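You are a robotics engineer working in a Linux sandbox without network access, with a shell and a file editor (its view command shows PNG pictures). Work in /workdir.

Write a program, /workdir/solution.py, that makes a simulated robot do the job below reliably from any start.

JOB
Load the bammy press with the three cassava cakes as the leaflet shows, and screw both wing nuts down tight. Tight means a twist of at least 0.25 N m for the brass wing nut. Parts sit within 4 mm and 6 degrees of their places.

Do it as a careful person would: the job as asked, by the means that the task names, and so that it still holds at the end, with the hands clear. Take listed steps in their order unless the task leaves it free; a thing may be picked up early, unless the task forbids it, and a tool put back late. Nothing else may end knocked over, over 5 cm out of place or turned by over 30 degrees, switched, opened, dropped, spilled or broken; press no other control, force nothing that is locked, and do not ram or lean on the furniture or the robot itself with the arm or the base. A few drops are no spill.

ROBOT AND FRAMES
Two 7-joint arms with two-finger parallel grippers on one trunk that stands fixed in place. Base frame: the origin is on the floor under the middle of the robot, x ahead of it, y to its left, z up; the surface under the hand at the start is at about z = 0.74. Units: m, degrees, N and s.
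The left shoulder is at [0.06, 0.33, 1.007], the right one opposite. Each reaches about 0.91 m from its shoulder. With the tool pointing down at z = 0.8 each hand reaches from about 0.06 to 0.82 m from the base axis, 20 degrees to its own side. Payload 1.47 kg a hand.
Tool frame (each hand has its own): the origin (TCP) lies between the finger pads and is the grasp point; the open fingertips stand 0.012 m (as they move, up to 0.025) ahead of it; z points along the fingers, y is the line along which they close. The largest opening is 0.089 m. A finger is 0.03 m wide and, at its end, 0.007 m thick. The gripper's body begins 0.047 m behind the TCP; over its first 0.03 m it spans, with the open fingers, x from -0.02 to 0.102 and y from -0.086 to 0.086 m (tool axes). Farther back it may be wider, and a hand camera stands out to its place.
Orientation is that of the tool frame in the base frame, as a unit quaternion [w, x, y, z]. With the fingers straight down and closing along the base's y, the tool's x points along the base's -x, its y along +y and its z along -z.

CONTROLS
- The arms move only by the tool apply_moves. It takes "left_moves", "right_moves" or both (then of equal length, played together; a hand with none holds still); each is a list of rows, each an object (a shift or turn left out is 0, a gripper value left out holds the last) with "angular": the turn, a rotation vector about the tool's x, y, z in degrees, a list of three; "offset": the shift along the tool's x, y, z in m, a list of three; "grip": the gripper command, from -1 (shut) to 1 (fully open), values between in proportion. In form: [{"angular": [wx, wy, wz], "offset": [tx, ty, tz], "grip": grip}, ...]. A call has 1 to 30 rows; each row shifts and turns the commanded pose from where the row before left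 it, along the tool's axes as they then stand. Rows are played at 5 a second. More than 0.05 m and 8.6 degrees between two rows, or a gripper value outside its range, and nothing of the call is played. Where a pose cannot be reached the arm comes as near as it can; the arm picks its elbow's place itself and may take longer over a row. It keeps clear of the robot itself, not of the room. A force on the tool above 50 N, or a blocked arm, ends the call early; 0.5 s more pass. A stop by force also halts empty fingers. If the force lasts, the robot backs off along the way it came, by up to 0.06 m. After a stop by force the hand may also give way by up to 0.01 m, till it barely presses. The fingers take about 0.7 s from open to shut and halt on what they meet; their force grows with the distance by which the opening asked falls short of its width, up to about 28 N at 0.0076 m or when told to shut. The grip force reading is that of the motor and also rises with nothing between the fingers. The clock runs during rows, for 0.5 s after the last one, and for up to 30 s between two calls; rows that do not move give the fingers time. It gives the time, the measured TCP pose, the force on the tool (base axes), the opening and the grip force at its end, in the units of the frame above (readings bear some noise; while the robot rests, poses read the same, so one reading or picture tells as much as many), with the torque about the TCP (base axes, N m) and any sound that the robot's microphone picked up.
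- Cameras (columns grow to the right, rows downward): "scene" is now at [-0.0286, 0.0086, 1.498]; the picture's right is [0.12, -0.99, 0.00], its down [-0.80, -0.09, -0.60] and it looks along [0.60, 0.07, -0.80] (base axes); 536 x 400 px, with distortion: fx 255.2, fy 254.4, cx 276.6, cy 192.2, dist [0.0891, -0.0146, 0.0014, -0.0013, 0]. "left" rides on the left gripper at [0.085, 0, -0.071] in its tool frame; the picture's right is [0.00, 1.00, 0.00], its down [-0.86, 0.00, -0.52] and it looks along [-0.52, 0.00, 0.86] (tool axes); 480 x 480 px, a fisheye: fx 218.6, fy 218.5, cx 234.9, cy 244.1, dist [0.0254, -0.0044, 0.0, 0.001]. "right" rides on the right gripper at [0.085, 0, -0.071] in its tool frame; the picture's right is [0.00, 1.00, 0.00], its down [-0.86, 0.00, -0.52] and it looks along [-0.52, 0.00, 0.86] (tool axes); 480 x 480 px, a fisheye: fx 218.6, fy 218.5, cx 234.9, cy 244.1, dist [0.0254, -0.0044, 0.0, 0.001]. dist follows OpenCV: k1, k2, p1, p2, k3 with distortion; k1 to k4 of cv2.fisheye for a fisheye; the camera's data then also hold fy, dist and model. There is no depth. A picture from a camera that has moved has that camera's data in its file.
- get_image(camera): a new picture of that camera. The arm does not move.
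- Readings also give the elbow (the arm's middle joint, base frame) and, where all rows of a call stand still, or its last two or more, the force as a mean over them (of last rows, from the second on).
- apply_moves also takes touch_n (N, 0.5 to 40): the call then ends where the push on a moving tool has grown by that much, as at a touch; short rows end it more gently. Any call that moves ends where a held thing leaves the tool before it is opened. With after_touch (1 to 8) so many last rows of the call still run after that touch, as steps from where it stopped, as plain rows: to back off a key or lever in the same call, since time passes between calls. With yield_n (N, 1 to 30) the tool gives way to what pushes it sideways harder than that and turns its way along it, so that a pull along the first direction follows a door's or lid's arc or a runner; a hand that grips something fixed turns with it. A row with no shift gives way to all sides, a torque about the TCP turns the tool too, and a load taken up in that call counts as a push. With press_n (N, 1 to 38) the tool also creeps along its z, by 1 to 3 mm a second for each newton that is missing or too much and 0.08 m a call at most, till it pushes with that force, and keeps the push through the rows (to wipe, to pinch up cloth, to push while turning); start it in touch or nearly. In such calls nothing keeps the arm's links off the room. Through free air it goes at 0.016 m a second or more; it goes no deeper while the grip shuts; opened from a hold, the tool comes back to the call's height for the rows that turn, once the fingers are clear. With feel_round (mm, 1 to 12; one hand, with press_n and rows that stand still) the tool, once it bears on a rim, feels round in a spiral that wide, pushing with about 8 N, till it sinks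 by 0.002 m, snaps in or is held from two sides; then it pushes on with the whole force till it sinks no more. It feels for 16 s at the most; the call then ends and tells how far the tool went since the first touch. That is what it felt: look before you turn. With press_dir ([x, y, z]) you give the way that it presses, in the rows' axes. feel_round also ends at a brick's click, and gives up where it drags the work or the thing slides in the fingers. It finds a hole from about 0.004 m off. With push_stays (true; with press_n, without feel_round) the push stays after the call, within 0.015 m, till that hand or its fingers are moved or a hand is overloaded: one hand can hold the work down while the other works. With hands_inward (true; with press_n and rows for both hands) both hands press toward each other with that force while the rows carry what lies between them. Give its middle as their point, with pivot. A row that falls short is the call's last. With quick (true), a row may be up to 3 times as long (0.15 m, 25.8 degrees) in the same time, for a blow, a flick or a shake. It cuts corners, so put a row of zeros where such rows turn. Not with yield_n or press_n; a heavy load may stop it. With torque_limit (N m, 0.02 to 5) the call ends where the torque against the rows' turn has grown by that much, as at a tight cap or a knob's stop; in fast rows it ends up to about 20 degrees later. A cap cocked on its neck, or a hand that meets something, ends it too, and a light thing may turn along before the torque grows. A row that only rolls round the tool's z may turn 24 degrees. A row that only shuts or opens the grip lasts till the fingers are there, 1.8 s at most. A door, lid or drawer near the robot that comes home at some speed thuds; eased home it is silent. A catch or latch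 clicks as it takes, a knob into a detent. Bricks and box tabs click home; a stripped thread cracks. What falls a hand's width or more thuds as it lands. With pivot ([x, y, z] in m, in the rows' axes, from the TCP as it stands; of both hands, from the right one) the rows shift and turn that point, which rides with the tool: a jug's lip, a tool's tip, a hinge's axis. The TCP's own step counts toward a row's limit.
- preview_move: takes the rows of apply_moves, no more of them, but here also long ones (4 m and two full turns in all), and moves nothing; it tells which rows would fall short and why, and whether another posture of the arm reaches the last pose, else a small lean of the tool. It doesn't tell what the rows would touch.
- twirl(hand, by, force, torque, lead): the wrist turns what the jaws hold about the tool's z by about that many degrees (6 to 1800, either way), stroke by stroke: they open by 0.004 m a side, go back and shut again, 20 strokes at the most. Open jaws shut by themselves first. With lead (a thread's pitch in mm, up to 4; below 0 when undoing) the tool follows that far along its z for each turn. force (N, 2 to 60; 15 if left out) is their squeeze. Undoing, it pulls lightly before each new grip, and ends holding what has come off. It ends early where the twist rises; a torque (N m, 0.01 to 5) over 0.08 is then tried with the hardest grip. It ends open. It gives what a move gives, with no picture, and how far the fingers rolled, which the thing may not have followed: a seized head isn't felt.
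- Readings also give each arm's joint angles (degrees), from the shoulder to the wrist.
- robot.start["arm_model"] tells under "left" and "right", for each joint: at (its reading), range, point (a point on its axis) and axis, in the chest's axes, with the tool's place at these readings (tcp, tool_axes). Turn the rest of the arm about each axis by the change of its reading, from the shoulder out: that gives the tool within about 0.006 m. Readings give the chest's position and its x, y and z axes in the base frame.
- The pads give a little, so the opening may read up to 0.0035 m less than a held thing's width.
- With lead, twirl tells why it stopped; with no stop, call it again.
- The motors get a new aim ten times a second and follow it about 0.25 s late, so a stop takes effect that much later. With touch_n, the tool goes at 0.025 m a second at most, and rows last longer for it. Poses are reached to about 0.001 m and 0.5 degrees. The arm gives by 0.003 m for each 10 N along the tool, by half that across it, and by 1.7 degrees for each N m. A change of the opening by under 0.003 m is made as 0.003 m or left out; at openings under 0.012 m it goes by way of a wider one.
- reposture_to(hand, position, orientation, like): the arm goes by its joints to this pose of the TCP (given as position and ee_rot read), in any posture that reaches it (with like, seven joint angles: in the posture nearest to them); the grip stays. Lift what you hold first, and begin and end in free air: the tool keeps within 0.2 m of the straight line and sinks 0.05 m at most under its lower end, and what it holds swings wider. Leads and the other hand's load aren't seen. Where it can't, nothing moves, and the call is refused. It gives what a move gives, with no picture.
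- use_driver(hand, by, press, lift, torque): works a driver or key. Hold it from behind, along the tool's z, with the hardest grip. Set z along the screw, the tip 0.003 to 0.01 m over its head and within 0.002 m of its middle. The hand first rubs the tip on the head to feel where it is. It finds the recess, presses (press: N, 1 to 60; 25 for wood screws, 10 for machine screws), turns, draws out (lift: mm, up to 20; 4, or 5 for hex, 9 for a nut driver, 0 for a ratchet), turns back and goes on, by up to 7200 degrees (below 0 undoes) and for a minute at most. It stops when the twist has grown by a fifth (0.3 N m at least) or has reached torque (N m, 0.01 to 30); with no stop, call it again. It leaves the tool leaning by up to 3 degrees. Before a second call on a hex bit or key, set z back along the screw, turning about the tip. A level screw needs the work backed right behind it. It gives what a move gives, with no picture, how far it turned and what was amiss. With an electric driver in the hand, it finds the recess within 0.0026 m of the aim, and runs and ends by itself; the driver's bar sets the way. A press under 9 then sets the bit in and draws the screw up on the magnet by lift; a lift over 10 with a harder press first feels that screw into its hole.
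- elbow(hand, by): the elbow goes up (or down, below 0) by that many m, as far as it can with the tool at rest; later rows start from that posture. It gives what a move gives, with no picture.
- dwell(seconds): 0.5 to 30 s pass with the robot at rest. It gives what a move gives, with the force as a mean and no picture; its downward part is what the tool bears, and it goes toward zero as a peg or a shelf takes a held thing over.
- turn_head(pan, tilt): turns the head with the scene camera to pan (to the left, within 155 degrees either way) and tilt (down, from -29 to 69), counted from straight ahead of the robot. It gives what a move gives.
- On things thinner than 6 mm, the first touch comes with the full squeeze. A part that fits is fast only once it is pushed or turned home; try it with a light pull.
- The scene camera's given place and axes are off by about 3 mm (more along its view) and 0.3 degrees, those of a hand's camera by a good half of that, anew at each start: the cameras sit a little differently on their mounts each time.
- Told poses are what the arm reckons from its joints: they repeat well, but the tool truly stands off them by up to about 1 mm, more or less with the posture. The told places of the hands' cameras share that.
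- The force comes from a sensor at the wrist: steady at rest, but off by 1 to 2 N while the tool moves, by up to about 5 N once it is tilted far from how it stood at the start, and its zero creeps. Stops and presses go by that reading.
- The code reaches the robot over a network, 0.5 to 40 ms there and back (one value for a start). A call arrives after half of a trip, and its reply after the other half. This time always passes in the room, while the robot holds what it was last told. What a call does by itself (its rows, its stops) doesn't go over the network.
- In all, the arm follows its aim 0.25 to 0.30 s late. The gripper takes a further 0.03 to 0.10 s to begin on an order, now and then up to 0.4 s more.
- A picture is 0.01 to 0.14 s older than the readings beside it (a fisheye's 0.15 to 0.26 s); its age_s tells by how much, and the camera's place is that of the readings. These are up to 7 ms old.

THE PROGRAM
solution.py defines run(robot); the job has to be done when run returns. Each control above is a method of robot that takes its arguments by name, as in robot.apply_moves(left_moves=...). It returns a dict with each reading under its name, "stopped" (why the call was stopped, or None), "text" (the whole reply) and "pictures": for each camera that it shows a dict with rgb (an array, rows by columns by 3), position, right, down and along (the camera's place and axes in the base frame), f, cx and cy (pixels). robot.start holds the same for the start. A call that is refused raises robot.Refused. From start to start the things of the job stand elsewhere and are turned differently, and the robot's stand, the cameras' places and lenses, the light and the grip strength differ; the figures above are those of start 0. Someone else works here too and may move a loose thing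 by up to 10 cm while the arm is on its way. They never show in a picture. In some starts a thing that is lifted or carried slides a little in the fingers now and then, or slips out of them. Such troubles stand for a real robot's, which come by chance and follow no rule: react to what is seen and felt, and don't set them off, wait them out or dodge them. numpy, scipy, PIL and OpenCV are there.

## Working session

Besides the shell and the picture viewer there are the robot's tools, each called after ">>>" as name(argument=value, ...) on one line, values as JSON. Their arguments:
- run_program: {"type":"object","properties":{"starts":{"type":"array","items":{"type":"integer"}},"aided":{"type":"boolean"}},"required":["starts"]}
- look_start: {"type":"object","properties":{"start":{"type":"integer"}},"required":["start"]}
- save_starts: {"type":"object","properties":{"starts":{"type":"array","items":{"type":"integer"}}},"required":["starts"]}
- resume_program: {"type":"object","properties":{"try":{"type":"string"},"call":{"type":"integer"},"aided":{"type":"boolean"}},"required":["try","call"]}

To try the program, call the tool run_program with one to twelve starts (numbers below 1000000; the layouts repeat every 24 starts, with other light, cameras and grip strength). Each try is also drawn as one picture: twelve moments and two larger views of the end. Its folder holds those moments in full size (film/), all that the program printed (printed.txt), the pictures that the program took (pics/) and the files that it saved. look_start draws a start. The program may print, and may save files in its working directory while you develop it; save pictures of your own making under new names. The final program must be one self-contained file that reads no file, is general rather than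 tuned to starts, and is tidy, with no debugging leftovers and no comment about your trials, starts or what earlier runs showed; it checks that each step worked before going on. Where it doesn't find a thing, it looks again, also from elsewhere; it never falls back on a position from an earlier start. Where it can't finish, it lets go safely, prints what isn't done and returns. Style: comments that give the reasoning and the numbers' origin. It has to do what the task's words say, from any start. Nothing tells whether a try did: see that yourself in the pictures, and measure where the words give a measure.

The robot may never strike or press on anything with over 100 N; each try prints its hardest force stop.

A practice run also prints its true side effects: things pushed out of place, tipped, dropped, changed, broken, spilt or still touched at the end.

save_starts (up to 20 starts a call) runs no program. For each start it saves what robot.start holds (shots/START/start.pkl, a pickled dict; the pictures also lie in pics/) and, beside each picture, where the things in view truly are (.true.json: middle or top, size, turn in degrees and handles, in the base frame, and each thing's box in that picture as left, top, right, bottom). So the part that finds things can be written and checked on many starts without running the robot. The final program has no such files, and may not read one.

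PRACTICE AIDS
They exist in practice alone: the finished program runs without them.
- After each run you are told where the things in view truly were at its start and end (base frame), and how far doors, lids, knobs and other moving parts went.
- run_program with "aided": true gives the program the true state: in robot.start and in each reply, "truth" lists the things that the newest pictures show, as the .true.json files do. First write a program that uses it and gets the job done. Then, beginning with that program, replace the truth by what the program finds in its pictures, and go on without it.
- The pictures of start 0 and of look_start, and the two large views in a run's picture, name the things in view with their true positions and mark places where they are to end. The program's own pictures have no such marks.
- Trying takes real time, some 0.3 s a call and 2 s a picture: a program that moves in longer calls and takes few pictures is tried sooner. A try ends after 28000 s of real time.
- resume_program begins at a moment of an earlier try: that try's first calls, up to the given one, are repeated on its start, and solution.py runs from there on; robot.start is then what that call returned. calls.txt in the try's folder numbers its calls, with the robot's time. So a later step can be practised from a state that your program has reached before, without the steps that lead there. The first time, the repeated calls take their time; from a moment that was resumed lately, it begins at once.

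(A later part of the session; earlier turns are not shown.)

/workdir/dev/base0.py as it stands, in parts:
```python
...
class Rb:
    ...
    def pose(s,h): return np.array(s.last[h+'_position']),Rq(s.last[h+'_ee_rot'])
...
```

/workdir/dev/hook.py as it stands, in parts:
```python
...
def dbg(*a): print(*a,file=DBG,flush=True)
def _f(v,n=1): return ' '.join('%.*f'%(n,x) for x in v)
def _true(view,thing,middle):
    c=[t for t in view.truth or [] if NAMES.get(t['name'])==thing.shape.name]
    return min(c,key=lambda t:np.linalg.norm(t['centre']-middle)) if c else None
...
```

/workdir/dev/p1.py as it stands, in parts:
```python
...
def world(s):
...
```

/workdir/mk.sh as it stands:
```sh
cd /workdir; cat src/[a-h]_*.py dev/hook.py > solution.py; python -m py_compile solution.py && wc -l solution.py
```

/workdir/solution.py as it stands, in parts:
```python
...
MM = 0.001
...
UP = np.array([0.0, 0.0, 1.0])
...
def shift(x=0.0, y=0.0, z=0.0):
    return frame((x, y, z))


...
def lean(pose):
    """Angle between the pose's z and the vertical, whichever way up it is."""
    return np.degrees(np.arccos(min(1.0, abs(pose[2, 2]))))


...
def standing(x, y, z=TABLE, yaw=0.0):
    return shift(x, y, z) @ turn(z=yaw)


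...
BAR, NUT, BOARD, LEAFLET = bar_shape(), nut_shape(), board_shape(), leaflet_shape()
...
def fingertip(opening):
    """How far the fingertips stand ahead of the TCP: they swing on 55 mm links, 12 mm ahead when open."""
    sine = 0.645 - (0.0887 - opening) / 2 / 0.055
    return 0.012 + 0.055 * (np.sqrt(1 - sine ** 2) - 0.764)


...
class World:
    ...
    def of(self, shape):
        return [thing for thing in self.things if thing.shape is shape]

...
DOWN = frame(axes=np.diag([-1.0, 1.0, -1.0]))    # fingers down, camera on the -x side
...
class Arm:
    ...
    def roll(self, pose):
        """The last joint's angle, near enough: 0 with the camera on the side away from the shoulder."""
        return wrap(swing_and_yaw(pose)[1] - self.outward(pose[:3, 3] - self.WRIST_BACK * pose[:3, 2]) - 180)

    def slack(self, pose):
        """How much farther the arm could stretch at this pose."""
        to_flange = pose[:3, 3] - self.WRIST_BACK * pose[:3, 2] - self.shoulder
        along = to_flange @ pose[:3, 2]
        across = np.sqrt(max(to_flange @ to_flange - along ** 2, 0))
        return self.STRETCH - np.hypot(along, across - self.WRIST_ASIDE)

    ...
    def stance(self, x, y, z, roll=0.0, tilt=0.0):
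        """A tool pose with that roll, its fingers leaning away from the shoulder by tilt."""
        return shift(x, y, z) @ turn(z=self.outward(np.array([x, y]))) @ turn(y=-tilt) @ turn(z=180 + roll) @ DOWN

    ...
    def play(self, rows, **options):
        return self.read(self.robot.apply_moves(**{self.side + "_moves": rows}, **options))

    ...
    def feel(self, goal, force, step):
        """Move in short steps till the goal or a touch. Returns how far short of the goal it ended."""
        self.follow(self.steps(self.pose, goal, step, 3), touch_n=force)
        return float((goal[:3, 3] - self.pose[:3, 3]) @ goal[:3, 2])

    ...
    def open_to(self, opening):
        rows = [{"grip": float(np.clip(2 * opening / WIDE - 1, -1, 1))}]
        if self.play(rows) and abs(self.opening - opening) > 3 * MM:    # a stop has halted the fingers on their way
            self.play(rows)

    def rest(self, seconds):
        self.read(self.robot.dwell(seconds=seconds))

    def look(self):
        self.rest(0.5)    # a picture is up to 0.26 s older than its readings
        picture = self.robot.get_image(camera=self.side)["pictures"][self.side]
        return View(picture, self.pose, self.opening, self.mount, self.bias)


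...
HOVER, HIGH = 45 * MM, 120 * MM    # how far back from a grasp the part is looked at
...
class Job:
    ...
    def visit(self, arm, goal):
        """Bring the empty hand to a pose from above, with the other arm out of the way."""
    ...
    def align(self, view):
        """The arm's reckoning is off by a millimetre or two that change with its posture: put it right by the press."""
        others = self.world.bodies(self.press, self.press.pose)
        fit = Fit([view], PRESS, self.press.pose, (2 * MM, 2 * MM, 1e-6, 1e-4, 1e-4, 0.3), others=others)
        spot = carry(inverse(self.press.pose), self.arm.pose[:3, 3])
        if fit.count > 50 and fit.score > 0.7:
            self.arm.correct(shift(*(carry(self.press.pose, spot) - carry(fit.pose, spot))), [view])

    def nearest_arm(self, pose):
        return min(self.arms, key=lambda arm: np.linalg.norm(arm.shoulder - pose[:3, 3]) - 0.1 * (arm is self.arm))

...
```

>>> run_program(starts=[232,233,234,235,236,237,238,239,240,241,242,243], aided=false)

```text
start 232: the program ran to its end; ended at 993 s after 676 calls; force stops 0; side effects: none; picture: runs/039_start232/film.png
truly, at the start (base frame, m): drip pan middle [0.492, 0.52, 0.749], turned 15.0 degrees; pierced ring middle [0.727, 0.558, 0.759], turned -152.0 degrees; cassava cake middle [0.686, -0.084, 0.751], turned -110.0 degrees; wooden plunger middle [0.442, 0.081, 0.763], turned -86.0 degrees; pierced ring middle [0.502, 0.685, 0.759], turned -68.0 degrees; cassava cake middle [0.744, -0.209, 0.751], turned -28.0 degrees; wooden plunger middle [0.781, -0.045, 0.763], turned 82.0 degrees; pierced ring middle [0.441, 0.266, 0.759], turned -123.0 degrees; cassava cake middle [0.661, -0.286, 0.751], turned -60.0 degrees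; wooden plunger middle [0.696, -0.003, 0.763], turned 178.0 degrees; press bar middle [0.767, 0.217, 0.751], turned -96.0 degrees; brass wing nut middle [0.691, 0.437, 0.752], turned -154.0 degrees; brass wing nut middle [0.394, -0.068, 0.752], turned 44.0 degrees; cassava board middle [0.538, -0.115, 0.746], turned -90.0 degrees
truly, at the end (base frame, m): drip pan middle [0.589, 0.22, 0.779], turned -90.0 degrees; pierced ring middle [0.589, 0.145, 0.793], turned -17.0 degrees; wooden plunger middle [0.589, 0.295, 0.819], turned -86.0 degrees; pierced ring middle [0.589, 0.296, 0.793], turned -129.0 degrees; wooden plunger middle [0.59, 0.145, 0.819], turned -39.0 degrees; pierced ring middle [0.589, 0.221, 0.793], turned -124.0 degrees; wooden plunger middle [0.59, 0.221, 0.819], turned -123.0 degrees; press bar middle [0.589, 0.22, 0.853], turned 90.0 degrees; brass wing nut middle [0.588, 0.368, 0.876], turned -93.0 degrees; brass wing nut middle [0.588, 0.072, 0.876], turned 122.0 degrees
The press is loaded and both wing nuts are tight.

start 233: the program ran to its end; ended at 899 s after 639 calls; force stops 0; side effects: none; picture: runs/039_start233/film.png
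truly, at the start (base frame, m): drip pan middle [0.4, 0.145, 0.749], turned 81.0 degrees; pierced ring middle [0.642, 0.575, 0.759], turned 170.0 degrees; cassava cake middle [0.56, -0.094, 0.763], turned 163.0 degrees; wooden plunger middle [0.648, -0.119, 0.763], turned 52.0 degrees; pierced ring middle [0.504, 0.529, 0.759], turned -178.0 degrees; cassava cake middle [0.439, -0.189, 0.751], turned 22.0 degrees; wooden plunger middle [0.758, -0.308, 0.763], turned -33.0 degrees; pierced ring middle [0.837, 0.453, 0.759], turned -123.0 degrees; cassava cake middle [0.573, -0.334, 0.763], turned -95.0 degrees; wooden plunger middle [0.769, -0.028, 0.763], turned 68.0 degrees; press bar middle [0.737, 0.19, 0.751], turned -91.0 degrees; brass wing nut middle [0.636, 0.331, 0.752], turned 125.0 degrees; brass wing nut middle [0.63, -0.241, 0.752], turned 55.0 degrees; cassava board middle [0.538, -0.216, 0.746], turned -90.0 degrees
truly, at the end (base frame, m): drip pan middle [0.588, 0.121, 0.779], turned 89.0 degrees; pierced ring middle [0.589, 0.197, 0.793], turned 49.0 degrees; wooden plunger middle [0.59, 0.121, 0.819], turned 173.0 degrees; pierced ring middle [0.589, 0.121, 0.793], turned 136.0 degrees; wooden plunger middle [0.587, 0.046, 0.819], turned -5.0 degrees; pierced ring middle [0.587, 0.045, 0.793], turned -33.0 degrees; wooden plunger middle [0.589, 0.197, 0.819], turned 126.0 degrees; press bar middle [0.589, 0.121, 0.853], turned -90.0 degrees; brass wing nut middle [0.588, 0.268, 0.876], turned 39.0 degrees; brass wing nut middle [0.588, -0.028, 0.876], turned 109.0 degrees; cassava board middle [0.538, -0.216, 0.746], turned -90.0 degrees
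The press is loaded and both wing nuts are tight.

start 234: the program ran to its end; ended at 1002 s after 695 calls; force stops 0; side effects: none; picture: runs/039_start234/film.png
truly, at the start (base frame, m): drip pan middle [0.536, 0.45, 0.749], turned 70.0 degrees; pierced ring middle [0.769, 0.53, 0.759], turned 177.0 degrees; cassava cake middle [0.487, -0.205, 0.763], turned -71.0 degrees; wooden plunger middle [0.613, -0.163, 0.763], turned 138.0 degrees; pierced ring middle [0.714, 0.343, 0.759], turned -178.0 degrees; cassava cake middle [0.656, -0.295, 0.751], turned -20.0 degrees; wooden plunger middle [0.427, 0.116, 0.763], turned 90.0 degrees; pierced ring middle [0.481, 0.231, 0.759], turned 1.0 degrees; cassava cake middle [0.74, -0.332, 0.751], turned 113.0 degrees; wooden plunger middle [0.474, -0.387, 0.763], turned 3.0 degrees; press bar middle [0.734, 0.082, 0.751], turned -101.0 degrees; brass wing nut middle [0.689, 0.585, 0.752], turned 165.0 degrees; brass wing nut middle [0.716, -0.164, 0.752], turned -101.0 degrees; cassava board middle [0.472, -0.208, 0.746], turned -99.0 degrees
truly, at the end (base frame, m): drip pan middle [0.588, 0.121, 0.779], turned 90.0 degrees; pierced ring middle [0.589, 0.045, 0.793], turned -93.0 degrees; wooden plunger middle [0.588, 0.119, 0.819], turned -102.0 degrees; pierced ring middle [0.589, 0.197, 0.793], turned 16.0 degrees; wooden plunger middle [0.589, 0.198, 0.819], turned 149.0 degrees; pierced ring middle [0.588, 0.12, 0.793], turned -59.0 degrees; wooden plunger middle [0.588, 0.045, 0.819], turned 33.0 degrees; press bar middle [0.587, 0.12, 0.853], turned 90.0 degrees; brass wing nut middle [0.588, 0.268, 0.876], turned -96.0 degrees; brass wing nut middle [0.588, -0.028, 0.876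], turned 58.0 degrees; cassava board middle [0.472, -0.208, 0.746], turned -99.0 degrees
The press is loaded and both wing nuts are tight.

start 235: the program ran to its end; ended at 927 s after 650 calls; force stops 0; side effects: none; picture: runs/039_start235/film.png
truly, at the start (base frame, m): drip pan middle [0.408, 0.336, 0.749], turned 57.0 degrees; pierced ring middle [0.623, 0.408, 0.759], turned 151.0 degrees; cassava cake middle [0.414, -0.129, 0.763], turned -147.0 degrees; wooden plunger middle [0.619, -0.204, 0.763], turned -179.0 degrees; pierced ring middle [0.756, 0.414, 0.759], turned 63.0 degrees; cassava cake middle [0.742, -0.356, 0.751], turned 89.0 degrees; wooden plunger middle [0.745, -0.248, 0.763], turned 126.0 degrees; pierced ring middle [0.671, 0.318, 0.759], turned 88.0 degrees; cassava cake middle [0.386, 0.001, 0.751], turned -131.0 degrees; wooden plunger middle [0.902, -0.214, 0.763], turned -106.0 degrees; press bar middle [0.718, 0.07, 0.751], turned -90.0 degrees; brass wing nut middle [0.67, 0.052, 0.752], turned -74.0 degrees; brass wing nut middle [0.697, -0.169, 0.752], turned 104.0 degrees; cassava board middle [0.422, -0.168, 0.746], turned -96.0 degrees
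truly, at the end (base frame, m): drip pan middle [0.589, 0.07, 0.779], turned 90.0 degrees; pierced ring middle [0.589, 0.146, 0.793], turned -15.0 degrees; wooden plunger middle [0.589, 0.069, 0.819], turned -59.0 degrees; pierced ring middle [0.588, -0.006, 0.793], turned -148.0 degrees; wooden plunger middle [0.588, -0.005, 0.819], turned 143.0 degrees; pierced ring middle [0.589, 0.07, 0.793], turned 72.0 degrees; wooden plunger middle [0.59, 0.145, 0.819], turned 134.0 degrees; press bar middle [0.588, 0.069, 0.853], turned -90.0 degrees; brass wing nut middle [0.588, 0.218, 0.876], turned 72.0 degrees; brass wing nut middle [0.588, -0.078, 0.876], turned -111.0 degrees; cassava board middle [0.422, -0.168, 0.746], turned -96.0 degrees
Trying again: the cake is not where it was.
The press is loaded and both wing nuts are tight.

start 236: the program ran to its end; ended at 1006 s after 693 calls; force stops 0; side effects: none; picture: runs/039_start236/film.png
truly, at the start (base frame, m): drip pan middle [0.567, 0.327, 0.749], turned -89.0 degrees; pierced ring middle [0.717, 0.369, 0.759], turned -139.0 degrees; cassava cake middle [0.616, -0.57, 0.751], turned 173.0 degrees; wooden plunger middle [0.891, -0.33, 0.763], turned -156.0 degrees; pierced ring middle [0.736, 0.219, 0.759], turned -171.0 degrees; cassava cake middle [0.701, -0.577, 0.751], turned -163.0 degrees; wooden plunger middle [0.796, -0.025, 0.763], turned 178.0 degrees; pierced ring middle [0.462, 0.111, 0.759], turned -2.0 degrees; cassava cake middle [0.454, -0.338, 0.761], turned 122.0 degrees; wooden plunger middle [0.696, -0.362, 0.763], turned 83.0 degrees; press bar middle [0.718, -0.08, 0.751], turned -90.0 degrees; brass wing nut middle [0.427, 0.256, 0.752], turned 82.0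 degrees; brass wing nut middle [0.667, -0.057, 0.752], turned 92.0 degrees; cassava board middle [0.484, -0.281, 0.746], turned -69.0 degrees
truly, at the end (base frame, m): drip pan middle [0.589, -0.08, 0.779], turned -90.0 degrees; pierced ring middle [0.589, -0.004, 0.793], turned 56.0 degrees; wooden plunger middle [0.59, -0.155, 0.819], turned -64.0 degrees; pierced ring middle [0.589, -0.081, 0.793], turned -171.0 degrees; wooden plunger middle [0.589, -0.082, 0.819], turned 56.0 degrees; pierced ring middle [0.589, -0.156, 0.793], turned 117.0 degrees; wooden plunger middle [0.589, -0.003, 0.819], turned 99.0 degrees; press bar middle [0.587, -0.079, 0.853], turned -90.0 degrees; brass wing nut middle [0.588, 0.068, 0.876], turned 56.0 degrees; brass wing nut middle [0.588, -0.228, 0.876], turned -140.0 degrees; cassava board middle [0.484, -0.281, 0.746], turned -69.0 degrees
The press is loaded and both wing nuts are tight.

start 237: the program ran to its end; ended at 925 s after 620 calls; force stops 0; side effects: none; picture: runs/039_start237/film.png
truly, at the start (base frame, m): drip pan middle [0.442, 0.4, 0.749], turned 69.0 degrees; pierced ring middle [0.609, 0.555, 0.759], turned -13.0 degrees; cassava cake middle [0.507, -0.092, 0.751], turned -104.0 degrees; wooden plunger middle [0.846, -0.261, 0.763], turned 27.0 degrees; pierced ring middle [0.798, 0.375, 0.759], turned -3.0 degrees; cassava cake middle [0.63, -0.28, 0.751], turned -20.0 degrees; wooden plunger middle [0.73, -0.319, 0.763], turned 36.0 degrees; pierced ring middle [0.606, 0.365, 0.759], turned 147.0 degrees; cassava cake middle [0.564, -0.384, 0.751], turned 160.0 degrees; wooden plunger middle [0.716, -0.141, 0.763], turned 6.0 degrees; press bar middle [0.718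, 0.133, 0.751], turned -96.0 degrees; brass wing nut middle [0.401, 0.111, 0.752], turned 179.0 degrees; brass wing nut middle [0.447, 0.013, 0.752], turned 152.0 degrees; cassava board middle [0.473, -0.278, 0.746], turned -80.0 degrees
truly, at the end (base frame, m): drip pan middle [0.588, 0.07, 0.779], turned 89.0 degrees; pierced ring middle [0.589, 0.145, 0.793], turned 166.0 degrees; wooden plunger middle [0.59, 0.145, 0.819], turned -93.0 degrees; pierced ring middle [0.587, -0.006, 0.793], turned 86.0 degrees; wooden plunger middle [0.586, -0.005, 0.819], turned 50.0 degrees; pierced ring middle [0.588, 0.071, 0.793], turned 133.0 degrees; wooden plunger middle [0.588, 0.071, 0.819], turned 125.0 degrees; press bar middle [0.588, 0.07, 0.853], turned -90.0 degrees; brass wing nut middle [0.588, 0.218, 0.876], turned -150.0 degrees; brass wing nut middle [0.588, -0.078, 0.876], turned -171.0 degrees; cassava board middle [0.473, -0.278, 0.746], turned -80.0 degrees
The press is loaded and both wing nuts are tight.

start 238: the program ran to its end; ended at 1092 s after 765 calls; force stops 0; side effects: none; picture: runs/039_start238/film.png
truly, at the start (base frame, m): drip pan middle [0.447, 0.421, 0.749], turned -4.0 degrees; pierced ring middle [0.577, 0.266, 0.759], turned -21.0 degrees; cassava cake middle [0.457, -0.217, 0.751], turned -152.0 degrees; wooden plunger middle [0.65, -0.309, 0.763], turned -140.0 degrees; pierced ring middle [0.733, 0.358, 0.759], turned -93.0 degrees; cassava cake middle [0.594, -0.471, 0.759], turned 29.0 degrees; wooden plunger middle [0.426, -0.417, 0.763], turned 12.0 degrees; pierced ring middle [0.873, 0.397, 0.759], turned 15.0 degrees; cassava cake middle [0.744, -0.337, 0.751], turned 72.0 degrees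; wooden plunger middle [0.668, -0.219, 0.763], turned -149.0 degrees; press bar middle [0.714, 0.066, 0.751], turned -92.0 degrees; brass wing nut middle [0.787, -0.027, 0.752], turned 75.0 degrees; brass wing nut middle [0.472, -0.132, 0.752], turned 72.0 degrees; cassava board middle [0.554, -0.33, 0.746], turned -89.0 degrees
truly, at the end (base frame, m): drip pan middle [0.589, 0.02, 0.779], turned -90.0 degrees; pierced ring middle [0.589, 0.02, 0.793], turned -51.0 degrees; wooden plunger middle [0.589, 0.019, 0.819], turned -125.0 degrees; pierced ring middle [0.589, 0.096, 0.793], turned -104.0 degrees; wooden plunger middle [0.589, -0.055, 0.819], turned 40.0 degrees; pierced ring middle [0.589, -0.056, 0.793], turned 122.0 degrees; wooden plunger middle [0.59, 0.096, 0.819], turned -33.0 degrees; press bar middle [0.588, 0.021, 0.853], turned -90.0 degrees; brass wing nut middle [0.588, -0.128, 0.876], turned 105.0 degrees; brass wing nut middle [0.588, 0.168, 0.876], turned 64.0 degrees; cassava board middle [0.554, -0.33, 0.746], turned -89.0 degrees
Trying again: the left arm did not get where it was sent (stopped in row 7 (left hand): the held thing left the tool; the commanded pose is now the measured one).
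Trying again: the ring is not where it was.
Trying again: the left arm did not get where it was sent (stopped in row 11 (left hand): the held thing left the tool; the commanded pose is now the measured one).
The press is loaded and both wing nuts are tight.

start 239: the program ran to its end; ended at 1016 s after 698 calls; force stops 0; side effects: none; picture: runs/039_start239/film.png
truly, at the start (base frame, m): drip pan middle [0.431, 0.373, 0.749], turned 81.0 degrees; pierced ring middle [0.689, 0.527, 0.759], turned 70.0 degrees; cassava cake middle [0.746, -0.391, 0.751], turned 179.0 degrees; wooden plunger middle [0.477, -0.149, 0.763], turned 21.0 degrees; pierced ring middle [0.796, 0.36, 0.759], turned -5.0 degrees; cassava cake middle [0.567, -0.474, 0.763], turned -80.0 degrees; wooden plunger middle [0.363, -0.254, 0.763], turned 168.0 degrees; pierced ring middle [0.569, 0.376, 0.759], turned 97.0 degrees; cassava cake middle [0.832, -0.251, 0.751], turned -144.0 degrees; wooden plunger middle [0.744, -0.299, 0.763], turned -53.0 degrees; press bar middle [0.723, 0.058, 0.751], turned 96.0 degrees; brass wing nut middle [0.645, 0.333, 0.752], turned 21.0 degrees; brass wing nut middle [0.825, 0.097, 0.752], turned -39.0 degrees
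truly, at the end (base frame, m): drip pan middle [0.588, 0.02, 0.779], turned 90.0 degrees; pierced ring middle [0.589, 0.096, 0.793], turned -107.0 degrees; wooden plunger middle [0.589, 0.097, 0.819], turned 20.0 degrees; pierced ring middle [0.587, -0.056, 0.793], turned 20.0 degrees; wooden plunger middle [0.588, -0.055, 0.819], turned 78.0 degrees; pierced ring middle [0.588, 0.02, 0.793], turned 82.0 degrees; wooden plunger middle [0.587, 0.02, 0.819], turned -36.0 degrees; press bar middle [0.588, 0.021, 0.853], turned 90.0 degrees; brass wing nut middle [0.588, 0.168, 0.876], turned 37.0 degrees; brass wing nut middle [0.588, -0.128, 0.876], turned 64.0 degrees; cassava board middle [0.57, -0.347, 0.746], turned -90.0 degrees
Trying again: the left arm did not get where it was sent (stopped in row 7 (left hand): the held thing left the tool; the commanded pose is now the measured one).
Trying again: the left arm did not get where it was sent (stopped in row 14 (left hand): the held thing left the tool; the commanded pose is now the measured one).
The press is loaded and both wing nuts are tight.

start 240: the program ran to its end; ended at 1002 s after 677 calls; force stops 0; side effects: none; picture: runs/039_start240/film.png
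truly, at the start (base frame, m): drip pan middle [0.484, 0.473, 0.749], turned -19.0 degrees; pierced ring middle [0.731, 0.635, 0.759], turned 31.0 degrees; cassava cake middle [0.485, -0.184, 0.763], turned -124.0 degrees; wooden plunger middle [0.41, 0.026, 0.763], turned 43.0 degrees; pierced ring middle [0.731, 0.406, 0.759], turned -16.0 degrees; cassava cake middle [0.363, -0.275, 0.751], turned -43.0 degrees; wooden plunger middle [0.69, -0.141, 0.763], turned 129.0 degrees; pierced ring middle [0.503, 0.205, 0.759], turned 124.0 degrees; cassava cake middle [0.735, -0.341, 0.751], turned 23.0 degrees; wooden plunger middle [0.61, -0.407, 0.763], turned -11.0 degrees; press bar middle [0.699, 0.102, 0.751], turned -90.0 degrees; brass wing nut middle [0.723, 0.491, 0.752], turned -34.0 degrees; brass wing nut middle [0.798, -0.079, 0.752], turned -146.0 degrees; cassava board middle [0.471, -0.192, 0.746], turned -111.0 degrees
truly, at the end (base frame, m): drip pan middle [0.589, 0.121, 0.779], turned -90.0 degrees; pierced ring middle [0.589, 0.046, 0.793], turned 105.0 degrees; wooden plunger middle [0.59, 0.197, 0.819], turned 103.0 degrees; pierced ring middle [0.589, 0.198, 0.793], turned -32.0 degrees; wooden plunger middle [0.589, 0.12, 0.819], turned -112.0 degrees; pierced ring middle [0.589, 0.12, 0.793], turned 33.0 degrees; wooden plunger middle [0.589, 0.046, 0.819], turned 18.0 degrees; press bar middle [0.588, 0.119, 0.853], turned -90.0 degrees; brass wing nut middle [0.588, 0.268, 0.876], turned 75.0 degrees; brass wing nut middle [0.588, -0.028, 0.876], turned -82.0 degrees; cassava board middle [0.471, -0.192, 0.746], turned -111.0 degrees
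Trying again: the pan is not where it was.
Trying again: the right arm did not get where it was sent (stopped in row 26 (right hand): the held thing left the tool; the commanded pose is now the measured one).
Trying again: the right arm did not get where it was sent (None).
Trying again: the right arm did not get where it was sent (None).
The press is loaded and both wing nuts are tight.

start 241: the program ran to its end; ended at 943 s after 667 calls; force stops 0; side effects: none; picture: runs/039_start241/film.png
truly, at the start (base frame, m): drip pan middle [0.585, 0.39, 0.749], turned 82.0 degrees; pierced ring middle [0.725, 0.614, 0.759], turned -43.0 degrees; cassava cake middle [0.775, -0.106, 0.751], turned 117.0 degrees; wooden plunger middle [0.708, -0.403, 0.763], turned 81.0 degrees; pierced ring middle [0.776, 0.465, 0.759], turned 56.0 degrees; cassava cake middle [0.462, 0.035, 0.751], turned -8.0 degrees; wooden plunger middle [0.638, -0.315, 0.763], turned -8.0 degrees; pierced ring middle [0.359, 0.252, 0.759], turned 174.0 degrees; cassava cake middle [0.632, -0.198, 0.751], turned 47.0 degrees; wooden plunger middle [0.519, -0.453, 0.763], turned -17.0 degrees; press bar middle [0.77, 0.18, 0.751], turned -80.0 degrees; brass wing nut middle [0.478, 0.165, 0.752], turned 105.0 degrees; brass wing nut middle [0.364, 0.022, 0.752], turned 63.0 degrees; cassava board middle [0.538, -0.265, 0.746], turned -90.0 degrees
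truly, at the end (base frame, m): drip pan middle [0.588, 0.07, 0.779], turned 90.0 degrees; pierced ring middle [0.587, 0.07, 0.793], turned -124.0 degrees; wooden plunger middle [0.587, 0.071, 0.819], turned -158.0 degrees; pierced ring middle [0.588, -0.005, 0.793], turned 161.0 degrees; wooden plunger middle [0.588, 0.145, 0.819], turned -132.0 degrees; pierced ring middle [0.588, 0.145, 0.793], turned 23.0 degrees; wooden plunger middle [0.588, -0.005, 0.819], turned 12.0 degrees; press bar middle [0.588, 0.07, 0.853], turned -90.0 degrees; brass wing nut middle [0.588, 0.218, 0.876], turned -104.0 degrees; brass wing nut middle [0.588, -0.078, 0.876], turned 50.0 degrees; cassava board middle [0.538, -0.265, 0.746], turned -90.0 degrees
Trying again: the right arm did not get where it was sent (stopped in row 10 (right hand): the held thing left the tool; the commanded pose is now the measured one).
Trying again: the right arm did not get where it was sent (stopped in row 13 (right hand): the held thing left the tool; the commanded pose is now the measured one).
The press is loaded and both wing nuts are tight.

start 242: the program ran to its end; ended at 1011 s after 673 calls; force stops 0; side effects: none; picture: runs/039_start242/film.png
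truly, at the start (base frame, m): drip pan middle [0.447, 0.215, 0.749], turned 87.0 degrees; pierced ring middle [0.654, 0.481, 0.759], turned -117.0 degrees; cassava cake middle [0.496, -0.429, 0.751], turned -131.0 degrees; wooden plunger middle [0.639, -0.535, 0.763], turned -31.0 degrees; pierced ring middle [0.903, 0.302, 0.759], turned 136.0 degrees; cassava cake middle [0.761, -0.469, 0.751], turned -51.0 degrees; wooden plunger middle [0.444, -0.024, 0.763], turned -60.0 degrees; pierced ring middle [0.572, 0.257, 0.759], turned -127.0 degrees; cassava cake middle [0.694, -0.187, 0.757], turned 136.0 degrees; wooden plunger middle [0.91, -0.353, 0.763], turned 42.0 degrees; press bar middle [0.742, 0.043, 0.751], turned 86.0 degrees; brass wing nut middle [0.783, 0.274, 0.752], turned -150.0 degrees; brass wing nut middle [0.769, -0.317, 0.752], turned -168.0 degrees; cassava board middle [0.623, -0.31, 0.746], turned -93.0 degrees
truly, at the end (base frame, m): drip pan middle [0.638, 0.021, 0.779], turned 90.0 degrees; pierced ring middle [0.638, 0.097, 0.793], turned 124.0 degrees; wooden plunger middle [0.638, 0.02, 0.819], turned 89.0 degrees; pierced ring middle [0.637, -0.055, 0.793], turned -135.0 degrees; wooden plunger middle [0.638, 0.098, 0.819], turned -179.0 degrees; pierced ring middle [0.638, 0.02, 0.793], turned -143.0 degrees; wooden plunger middle [0.637, -0.055, 0.819], turned -78.0 degrees; press bar middle [0.637, 0.019, 0.853], turned 90.0 degrees; brass wing nut middle [0.638, 0.168, 0.876], turned -118.0 degrees; brass wing nut middle [0.638, -0.128, 0.876], turned -77.0 degrees; cassava board middle [0.623, -0.31, 0.746], turned -93.0 degrees
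The press is loaded and both wing nuts are tight.

start 243: the program ran to its end; ended at 1045 s after 749 calls; force stops 0; side effects: none; picture: runs/039_start243/film.png
truly, at the start (base frame, m): drip pan middle [0.599, 0.325, 0.749], turned -160.0 degrees; pierced ring middle [0.888, 0.346, 0.759], turned 172.0 degrees; cassava cake middle [0.676, -0.39, 0.751], turned -57.0 degrees; wooden plunger middle [0.576, -0.28, 0.763], turned -25.0 degrees; pierced ring middle [0.549, 0.523, 0.759], turned -44.0 degrees; cassava cake middle [0.523, -0.424, 0.758], turned -103.0 degrees; wooden plunger middle [0.467, 0.031, 0.763], turned 112.0 degrees; pierced ring middle [0.446, 0.147, 0.759], turned 55.0 degrees; cassava cake middle [0.487, -0.245, 0.763], turned -166.0 degrees; wooden plunger middle [0.763, -0.367, 0.763], turned 45.0 degrees; press bar middle [0.733, 0.02, 0.751], turned 103.0 degrees; brass wing nut middle [0.768, 0.251, 0.752], turned -13.0 degrees; brass wing nut middle [0.722, -0.221, 0.752], turned 135.0 degrees; cassava board middle [0.469, -0.331, 0.746], turned -92.0 degrees
truly, at the end (base frame, m): drip pan middle [0.589, 0.02, 0.779], turned 90.0 degrees; pierced ring middle [0.589, -0.056, 0.793], turned -82.0 degrees; wooden plunger middle [0.589, 0.02, 0.819], turned 98.0 degrees; pierced ring middle [0.588, 0.095, 0.793], turned -74.0 degrees; wooden plunger middle [0.589, 0.094, 0.819], turned 110.0 degrees; pierced ring middle [0.588, 0.02, 0.793], turned 54.0 degrees; wooden plunger middle [0.589, -0.055, 0.819], turned 77.0 degrees; press bar middle [0.587, 0.02, 0.853], turned 90.0 degrees; brass wing nut middle [0.588, 0.168, 0.876], turned 24.0 degrees; brass wing nut middle [0.588, -0.128, 0.876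], turned -111.0 degrees; cassava board middle [0.469, -0.331, 0.746], turned -92.0 degrees
Trying again: the cake is not where it was.
The press is loaded and both wing nuts are tight.
```

```bash
cd /workdir; ls runs/039_start240 runs/039_start240/film; cat runs/039_start240/printed.txt; head -c 1500 runs/039_start240/calls.txt; echo; tail -n 30 runs/039_start240/calls.txt | cut -c1-260; cat dev/crop.py
```

```text
runs/039_start240:
calls.txt
film
film.png
pics
printed.txt
solution.py

runs/039_start240/film:
00_0s.png
01_35s.png
02_68s.png
03_119s.png
04_175s.png
05_245s.png
06_338s.png
07_466s.png
08_639s.png
09_746s.png
10_873s.png
11_1002s.png
Trying again: the pan is not where it was.
Trying again: the right arm did not get where it was sent (stopped in row 26 (right hand): the held thing left the tool; the commanded pose is now the measured one).
Trying again: the right arm did not get where it was sent (None).
Trying again: the right arm did not get where it was sent (None).
The press is loaded and both wing nuts are tight.
1 3.5 s reposture_to
2 6.9 s reposture_to
3 7.6 s apply_moves
4 8.6 s dwell
5 8.7 s get_image
6 12.0 s apply_moves
7 13.0 s dwell
8 13.0 s get_image
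9 16.1 s apply_moves
10 17.1 s dwell
11 17.1 s get_image
12 20.1 s apply_moves
13 21.1 s dwell
14 21.1 s get_image
15 22.4 s reposture_to
16 23.1 s apply_moves
17 24.2 s dwell
18 24.2 s get_image
19 26.7 s apply_moves
20 27.7 s dwell
21 27.7 s get_image
22 30.9 s apply_moves
23 31.9 s dwell
24 31.9 s get_image
25 34.8 s apply_moves
26 35.8 s dwell
27 35.8 s get_image
28 40.7 s reposture_to
29 42.0 s apply_moves
30 43.0 s dwell
31 43.0 s get_image
32 45.8 s apply_moves
33 46.8 s dwell
34 46.8 s get_image
35 50.2 s apply_moves
36 51.2 s dwell
37 51.2 s get_image
38 54.1 s apply_moves
39 55.1 s dwell
40 55.1 s get_image
41 56.4 s apply_moves
42 59.6 s reposture_to
43 62.9 s reposture_to
44 64.3 s apply_moves
45 65.3 s dwell
46 65.3 s get_image
47 68.0 s apply_moves
48 69.0 s dwell
49 69.1 s get_image
50 72.4 s apply_moves
51 73.4 s dwell
52 73.4 s get_image
53 76.2 s apply_moves
54 77.2 s dwell
55 77.2 s get_image
56 91.8 s apply_moves
57 95.0 s reposture_to
58 96.4 s reposture_to
59 98.0 s apply_moves
60 99.0 s dwell
61 99.0 s get_image
62 99.9 s apply_moves
63 101.7 s apply_moves
64 102.7 s dwell
65 102.7 s get_image
66 104.4 s apply_moves
67 106.4 s apply_moves
68 108.2 s reposture_to
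69 110.5 s apply_moves
70 111.6 s dwell
71 111.6 s get_image
72 112.5 s apply_moves
73 114.3 s apply_moves
74 115.3 s dwell
75 115.3 s get_image
76
648 966.6 s apply_moves
649 967.8 s apply_moves
650 968.9 s apply_moves
651 970.0 s apply_moves
652 971.2 s apply_moves
653 972.3 s apply_moves
654 973.4 s apply_moves
655 974.6 s apply_moves
656 975.7 s apply_moves
657 976.8 s apply_moves
658 978.0 s apply_moves
659 979.1 s apply_moves
660 980.2 s apply_moves
661 981.4 s apply_moves
662 982.5 s apply_moves
663 983.6 s apply_moves
664 984.8 s apply_moves
665 985.9 s apply_moves
666 987.0 s apply_moves
667 988.2 s apply_moves
668 989.3 s apply_moves
669 990.4 s apply_moves
670 991.6 s apply_moves
671 992.7 s apply_moves
672 993.9 s apply_moves
673 995.0 s apply_moves
674 996.5 s apply_moves
675 997.7 s apply_moves
676 998.8 s apply_moves
677 1002.0 s reposture_to
"""dev: crops of a clean run's own pictures round a point: run x y z first last [radius mm]"""
exec(open('/workdir/dev/lib.py').read())
run=sys.argv[1]; P=np.array([float(a) for a in sys.argv[2:5]]); which=eval(sys.argv[5]); R=float(sys.argv[6])/1e3
files=[f for f in sorted(glob.glob(f'/workdir/runs/{run}/pics/*.json')) if 'scene' not in f and not f.split('/')[-1].startswith('000')]
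times=[l.split()[1] for l in open(f'/workdir/runs/{run}/calls.txt') if 'get_image' in l]
ims=[];lab=[]
for i in which:
    f=files[i]; pic=json.load(open(f)); pic['rgb']=cv2.imread(f[:-4]+'png')[...,::-1]
    v=View(pic,np.eye(4),.08,np.zeros(6),np.eye(4)); d=np.linalg.norm(v.eye-P)
    ims.append(overlay(v,[],250,r=218*R/d,centre=v.project(P))); lab.append('%d t=%s'%(i,times[i]))
print(len(files),len(times)); sheet(ims,n=6,labels=lab)
```

View /workdir/runs/039_start240/film.png

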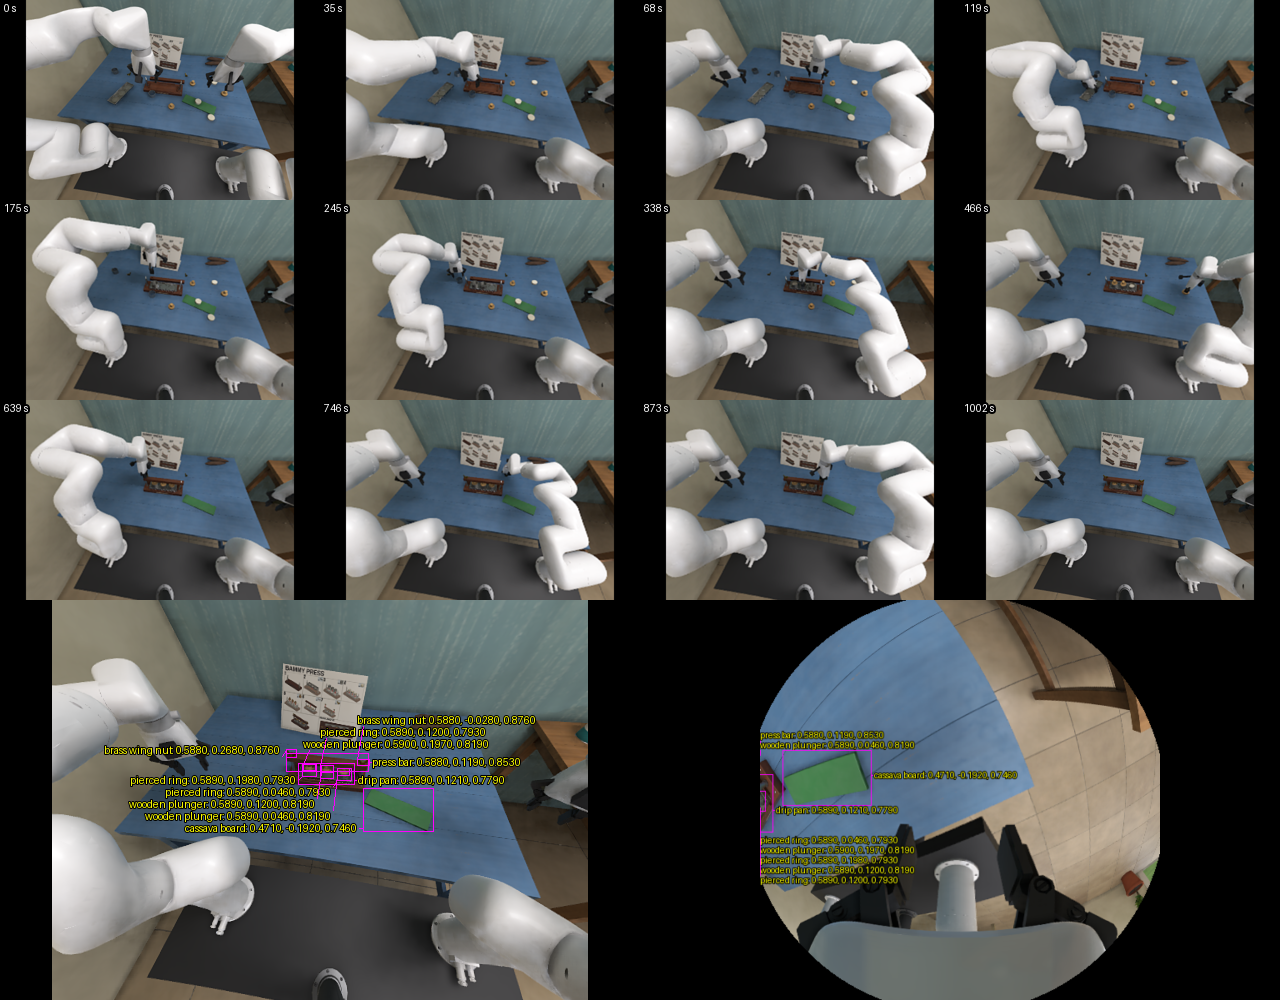

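```bash
cd /workdir; cat > dev/x_hold.py <<'E'

# ---- dev: after the job, twist each nut again and see whether it moves; log missed goals
_go=Arm.go
def go(self,*goals,**k):
    try: _go(self,*goals,**k)
    except Trouble as e:
        g=goals[-1]; dbg('   MISSED',traceback.extract_stack()[-3].name,traceback.extract_stack()[-2].name,'#%d'%CALLS[0],'goal',_f(g[:3,3]*1e3,0),'lean %.0f roll %.0f slack %.0f'%(lean(g),self.roll(g),self.slack(g)*1e3),'at',_f(self.pose[:3,3]*1e3,0),'joints',self.reply[self.side+'_joint angles'],self.reply['text'][:300].replace('\n',' | ')); raise
Arm.go=go
_down=Job.stand_down
def stand_down(self):
    for nut in [t for t in self.world.of(NUT) if t.fixed]:
        arm=self.nearest_arm(nut.pose); x,y,z=nut.pose[:3,3]+UP*(3*MM+fingertip(20*MM))
        self.visit(arm,arm.stance(x,y,z+HOVER,0)); v=arm.look(); self.align(v); t=_true(v,nut,nut.middle)
        tool=min((standing(x,y,z,t['yaw']+k)@DOWN for k in (0,180)),key=lambda p:abs(arm.roll(p)-30))
        arm.open_to(56*MM); arm.go(shift(z=HOVER)@tool); arm.feel(tool,5,4*MM); arm.open_to(0); arm.rest(1); zero=arm.torque[2]; top=0
        for k in range(45):
            arm.play([{"angular":[0,0,2]},{},{}]); top=arm.torque[2]-zero
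            if top>.28: break
        arm.open_to(56*MM); arm.go(shift(z=HOVER)@arm.pose); t2=_true(arm.look(),nut,nut.middle)
        print('nut at',_f(t['centre']*1e3,1),'yaw',t['yaw'],'-> twisted with %.2f N m (zero %.2f, %d steps) -> yaw'%(top,zero,k+1),t2['yaw'],_f(t2['centre']*1e3,1))
    _down(self)
Job.stand_down=stand_down
E
sh mk.sh; cat dev/x_hold.py >> solution.py; python -m py_compile solution.py
```

```text
1839 solution.py
```

>>> run_program(starts=[240,238,242], aided=true)

```text
start 240: the program crashed; ended at 1002 s after 702 calls; force stops 0; side effects: none; picture: runs/040_start240/film.png
truly, at the start (base frame, m): drip pan middle [0.484, 0.473, 0.749], turned -19.0 degrees; pierced ring middle [0.731, 0.635, 0.759], turned 31.0 degrees; cassava cake middle [0.485, -0.184, 0.763], turned -124.0 degrees; wooden plunger middle [0.41, 0.026, 0.763], turned 43.0 degrees; pierced ring middle [0.731, 0.406, 0.759], turned -16.0 degrees; cassava cake middle [0.363, -0.275, 0.751], turned -43.0 degrees; wooden plunger middle [0.69, -0.141, 0.763], turned 129.0 degrees; pierced ring middle [0.503, 0.205, 0.759], turned 124.0 degrees; cassava cake middle [0.735, -0.341, 0.751], turned 23.0 degrees; wooden plunger middle [0.61, -0.407, 0.763], turned -11.0 degrees; press bar middle [0.699, 0.102, 0.751], turned -90.0 degrees; brass wing nut middle [0.723, 0.491, 0.752], turned -34.0 degrees; brass wing nut middle [0.798, -0.079, 0.752], turned -146.0 degrees; cassava board middle [0.471, -0.192, 0.746], turned -111.0 degrees
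truly, at the end (base frame, m): drip pan middle [0.589, 0.121, 0.779], turned -90.0 degrees; pierced ring middle [0.59, 0.045, 0.793], turned 102.0 degrees; wooden plunger middle [0.59, 0.197, 0.819], turned 101.0 degrees; pierced ring middle [0.59, 0.197, 0.793], turned -33.0 degrees; wooden plunger middle [0.589, 0.12, 0.819], turned -112.0 degrees; pierced ring middle [0.589, 0.121, 0.793], turned 35.0 degrees; wooden plunger middle [0.59, 0.046, 0.819], turned 25.0 degrees; press bar middle [0.587, 0.119, 0.853], turned -90.0 degrees; brass wing nut middle [0.588, 0.268, 0.876], turned 169.0 degrees; brass wing nut middle [0.588, -0.028, 0.876], turned -67.0 degrees; cassava board middle [0.471, -0.192, 0.746], turned -111.0 degrees
Trying again: the fingers did not get round the plunger.
Trying again: the left arm did not get where it was sent (stopped in row 17 (left hand): the held thing left the tool; the commanded pose is now the measured one).
The press is loaded and both wing nuts are tight.
real time 1176 pictures 103
Traceback (most recent call last):
  File "solution.py", line 1836, in run
    try: _run(Proxy(robot))
         ~~~~^^^^^^^^^^^^^^
  File "solution.py", line 1786, in run
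    job.stand_down()
    ~~~~~~~~~~~~~~^^
  File "solution.py", line 1859, in stand_down
    print('nut at',_f(t['centre']*1e3,1),'yaw',t['yaw'],'-> twisted with %.2f N m (zero %.2f, %d steps) -> yaw'%(top,zero,k+1),t2['yaw'],_f(t2['centre']*1e3,1))
                      ~~~~~~~~~~~^~~~
TypeError: can't multiply sequence by non-int of type 'float'

start 238: the program crashed; ended at 1043 s after 728 calls; force stops 0; side effects: none; picture: runs/040_start238/film.png
truly, at the start (base frame, m): drip pan middle [0.447, 0.421, 0.749], turned -4.0 degrees; pierced ring middle [0.577, 0.266, 0.759], turned -21.0 degrees; cassava cake middle [0.457, -0.217, 0.751], turned -152.0 degrees; wooden plunger middle [0.65, -0.309, 0.763], turned -140.0 degrees; pierced ring middle [0.733, 0.358, 0.759], turned -93.0 degrees; cassava cake middle [0.594, -0.471, 0.759], turned 29.0 degrees; wooden plunger middle [0.426, -0.417, 0.763], turned 12.0 degrees; pierced ring middle [0.873, 0.397, 0.759], turned 15.0 degrees; cassava cake middle [0.744, -0.337, 0.751], turned 72.0 degrees; wooden plunger middle [0.668, -0.219, 0.763], turned -149.0 degrees; press bar middle [0.714, 0.066, 0.751], turned -92.0 degrees; brass wing nut middle [0.787, -0.027, 0.752], turned 75.0 degrees; brass wing nut middle [0.472, -0.132, 0.752], turned 72.0 degrees; cassava board middle [0.554, -0.33, 0.746], turned -89.0 degrees
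truly, at the end (base frame, m): drip pan middle [0.588, 0.021, 0.779], turned -90.0 degrees; pierced ring middle [0.588, 0.021, 0.793], turned -56.0 degrees; wooden plunger middle [0.589, 0.021, 0.819], turned -124.0 degrees; pierced ring middle [0.589, 0.096, 0.793], turned -102.0 degrees; wooden plunger middle [0.588, -0.054, 0.819], turned 40.0 degrees; pierced ring middle [0.588, -0.056, 0.793], turned 85.0 degrees; wooden plunger middle [0.59, 0.095, 0.819], turned -32.0 degrees; press bar middle [0.587, 0.02, 0.853], turned -90.0 degrees; brass wing nut middle [0.588, -0.128, 0.876], turned 66.0 degrees; brass wing nut middle [0.588, 0.168, 0.876], turned 66.0 degrees; cassava board middle [0.554, -0.33, 0.746], turned -89.0 degrees; leaflet middle [0.93, 0.028, 0.873], turned -92.0 degrees
Trying again: the left arm did not get where it was sent (stopped in row 3 (left hand): the held thing left the tool; the commanded pose is now the measured one).
Trying again: the left arm did not get where it was sent (stopped in row 6 (left hand): the held thing left the tool; the commanded pose is now the measured one).
Trying again: the right arm did not get where it was sent (stopped in row 8 (right hand): the held thing left the tool; the commanded pose is now the measured one).
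The press is loaded and both wing nuts are tight.
real time 1190 pictures 109
Traceback (most recent call last):
  File "solution.py", line 1836, in run
    try: _run(Proxy(robot))
         ~~~~^^^^^^^^^^^^^^
  File "solution.py", line 1786, in run
    job.stand_down()
    ~~~~~~~~~~~~~~^^
  File "solution.py", line 1859, in stand_down
    print('nut at',_f(t['centre']*1e3,1),'yaw',t['yaw'],'-> twisted with %.2f N m (zero %.2f, %d steps) -> yaw'%(top,zero,k+1),t2['yaw'],_f(t2['centre']*1e3,1))
                      ~~~~~~~~~~~^~~~
TypeError: can't multiply sequence by non-int of type 'float'

start 242: the program crashed; ended at 1037 s after 697 calls; force stops 0; side effects: none; picture: runs/040_start242/film.png
truly, at the start (base frame, m): drip pan middle [0.447, 0.215, 0.749], turned 87.0 degrees; pierced ring middle [0.654, 0.481, 0.759], turned -117.0 degrees; cassava cake middle [0.496, -0.429, 0.751], turned -131.0 degrees; wooden plunger middle [0.639, -0.535, 0.763], turned -31.0 degrees; pierced ring middle [0.903, 0.302, 0.759], turned 136.0 degrees; cassava cake middle [0.761, -0.469, 0.751], turned -51.0 degrees; wooden plunger middle [0.444, -0.024, 0.763], turned -60.0 degrees; pierced ring middle [0.572, 0.257, 0.759], turned -127.0 degrees; cassava cake middle [0.694, -0.187, 0.757], turned 136.0 degrees; wooden plunger middle [0.91, -0.353, 0.763], turned 42.0 degrees; press bar middle [0.742, 0.043, 0.751], turned 86.0 degrees; brass wing nut middle [0.783, 0.274, 0.752], turned -150.0 degrees; brass wing nut middle [0.769, -0.317, 0.752], turned -168.0 degrees; cassava board middle [0.623, -0.31, 0.746], turned -93.0 degrees
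truly, at the end (base frame, m): drip pan middle [0.638, 0.02, 0.779], turned 90.0 degrees; pierced ring middle [0.638, 0.097, 0.793], turned 124.0 degrees; wooden plunger middle [0.638, 0.019, 0.819], turned 90.0 degrees; pierced ring middle [0.637, -0.055, 0.793], turned -134.0 degrees; cassava cake middle [0.638, -0.056, 0.785], turned 13.0 degrees; wooden plunger middle [0.638, 0.096, 0.819], turned 178.0 degrees; pierced ring middle [0.638, 0.019, 0.793], turned -141.0 degrees; wooden plunger middle [0.637, -0.055, 0.819], turned -79.0 degrees; press bar middle [0.637, 0.019, 0.853], turned 90.0 degrees; brass wing nut middle [0.638, 0.168, 0.876], turned -113.0 degrees; brass wing nut middle [0.638, -0.128, 0.876], turned -89.0 degrees; cassava board middle [0.623, -0.31, 0.746], turned -93.0 degrees; leaflet middle [0.966, -0.048, 0.873], turned -101.0 degrees
The press is loaded and both wing nuts are tight.
real time 1162 pictures 104
Traceback (most recent call last):
  File "solution.py", line 1836, in run
    try: _run(Proxy(robot))
         ~~~~^^^^^^^^^^^^^^
  File "solution.py", line 1786, in run
    job.stand_down()
    ~~~~~~~~~~~~~~^^
  File "solution.py", line 1859, in stand_down
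    print('nut at',_f(t['centre']*1e3,1),'yaw',t['yaw'],'-> twisted with %.2f N m (zero %.2f, %d steps) -> yaw'%(top,zero,k+1),t2['yaw'],_f(t2['centre']*1e3,1))
                      ~~~~~~~~~~~^~~~
TypeError: can't multiply sequence by non-int of type 'float'
```

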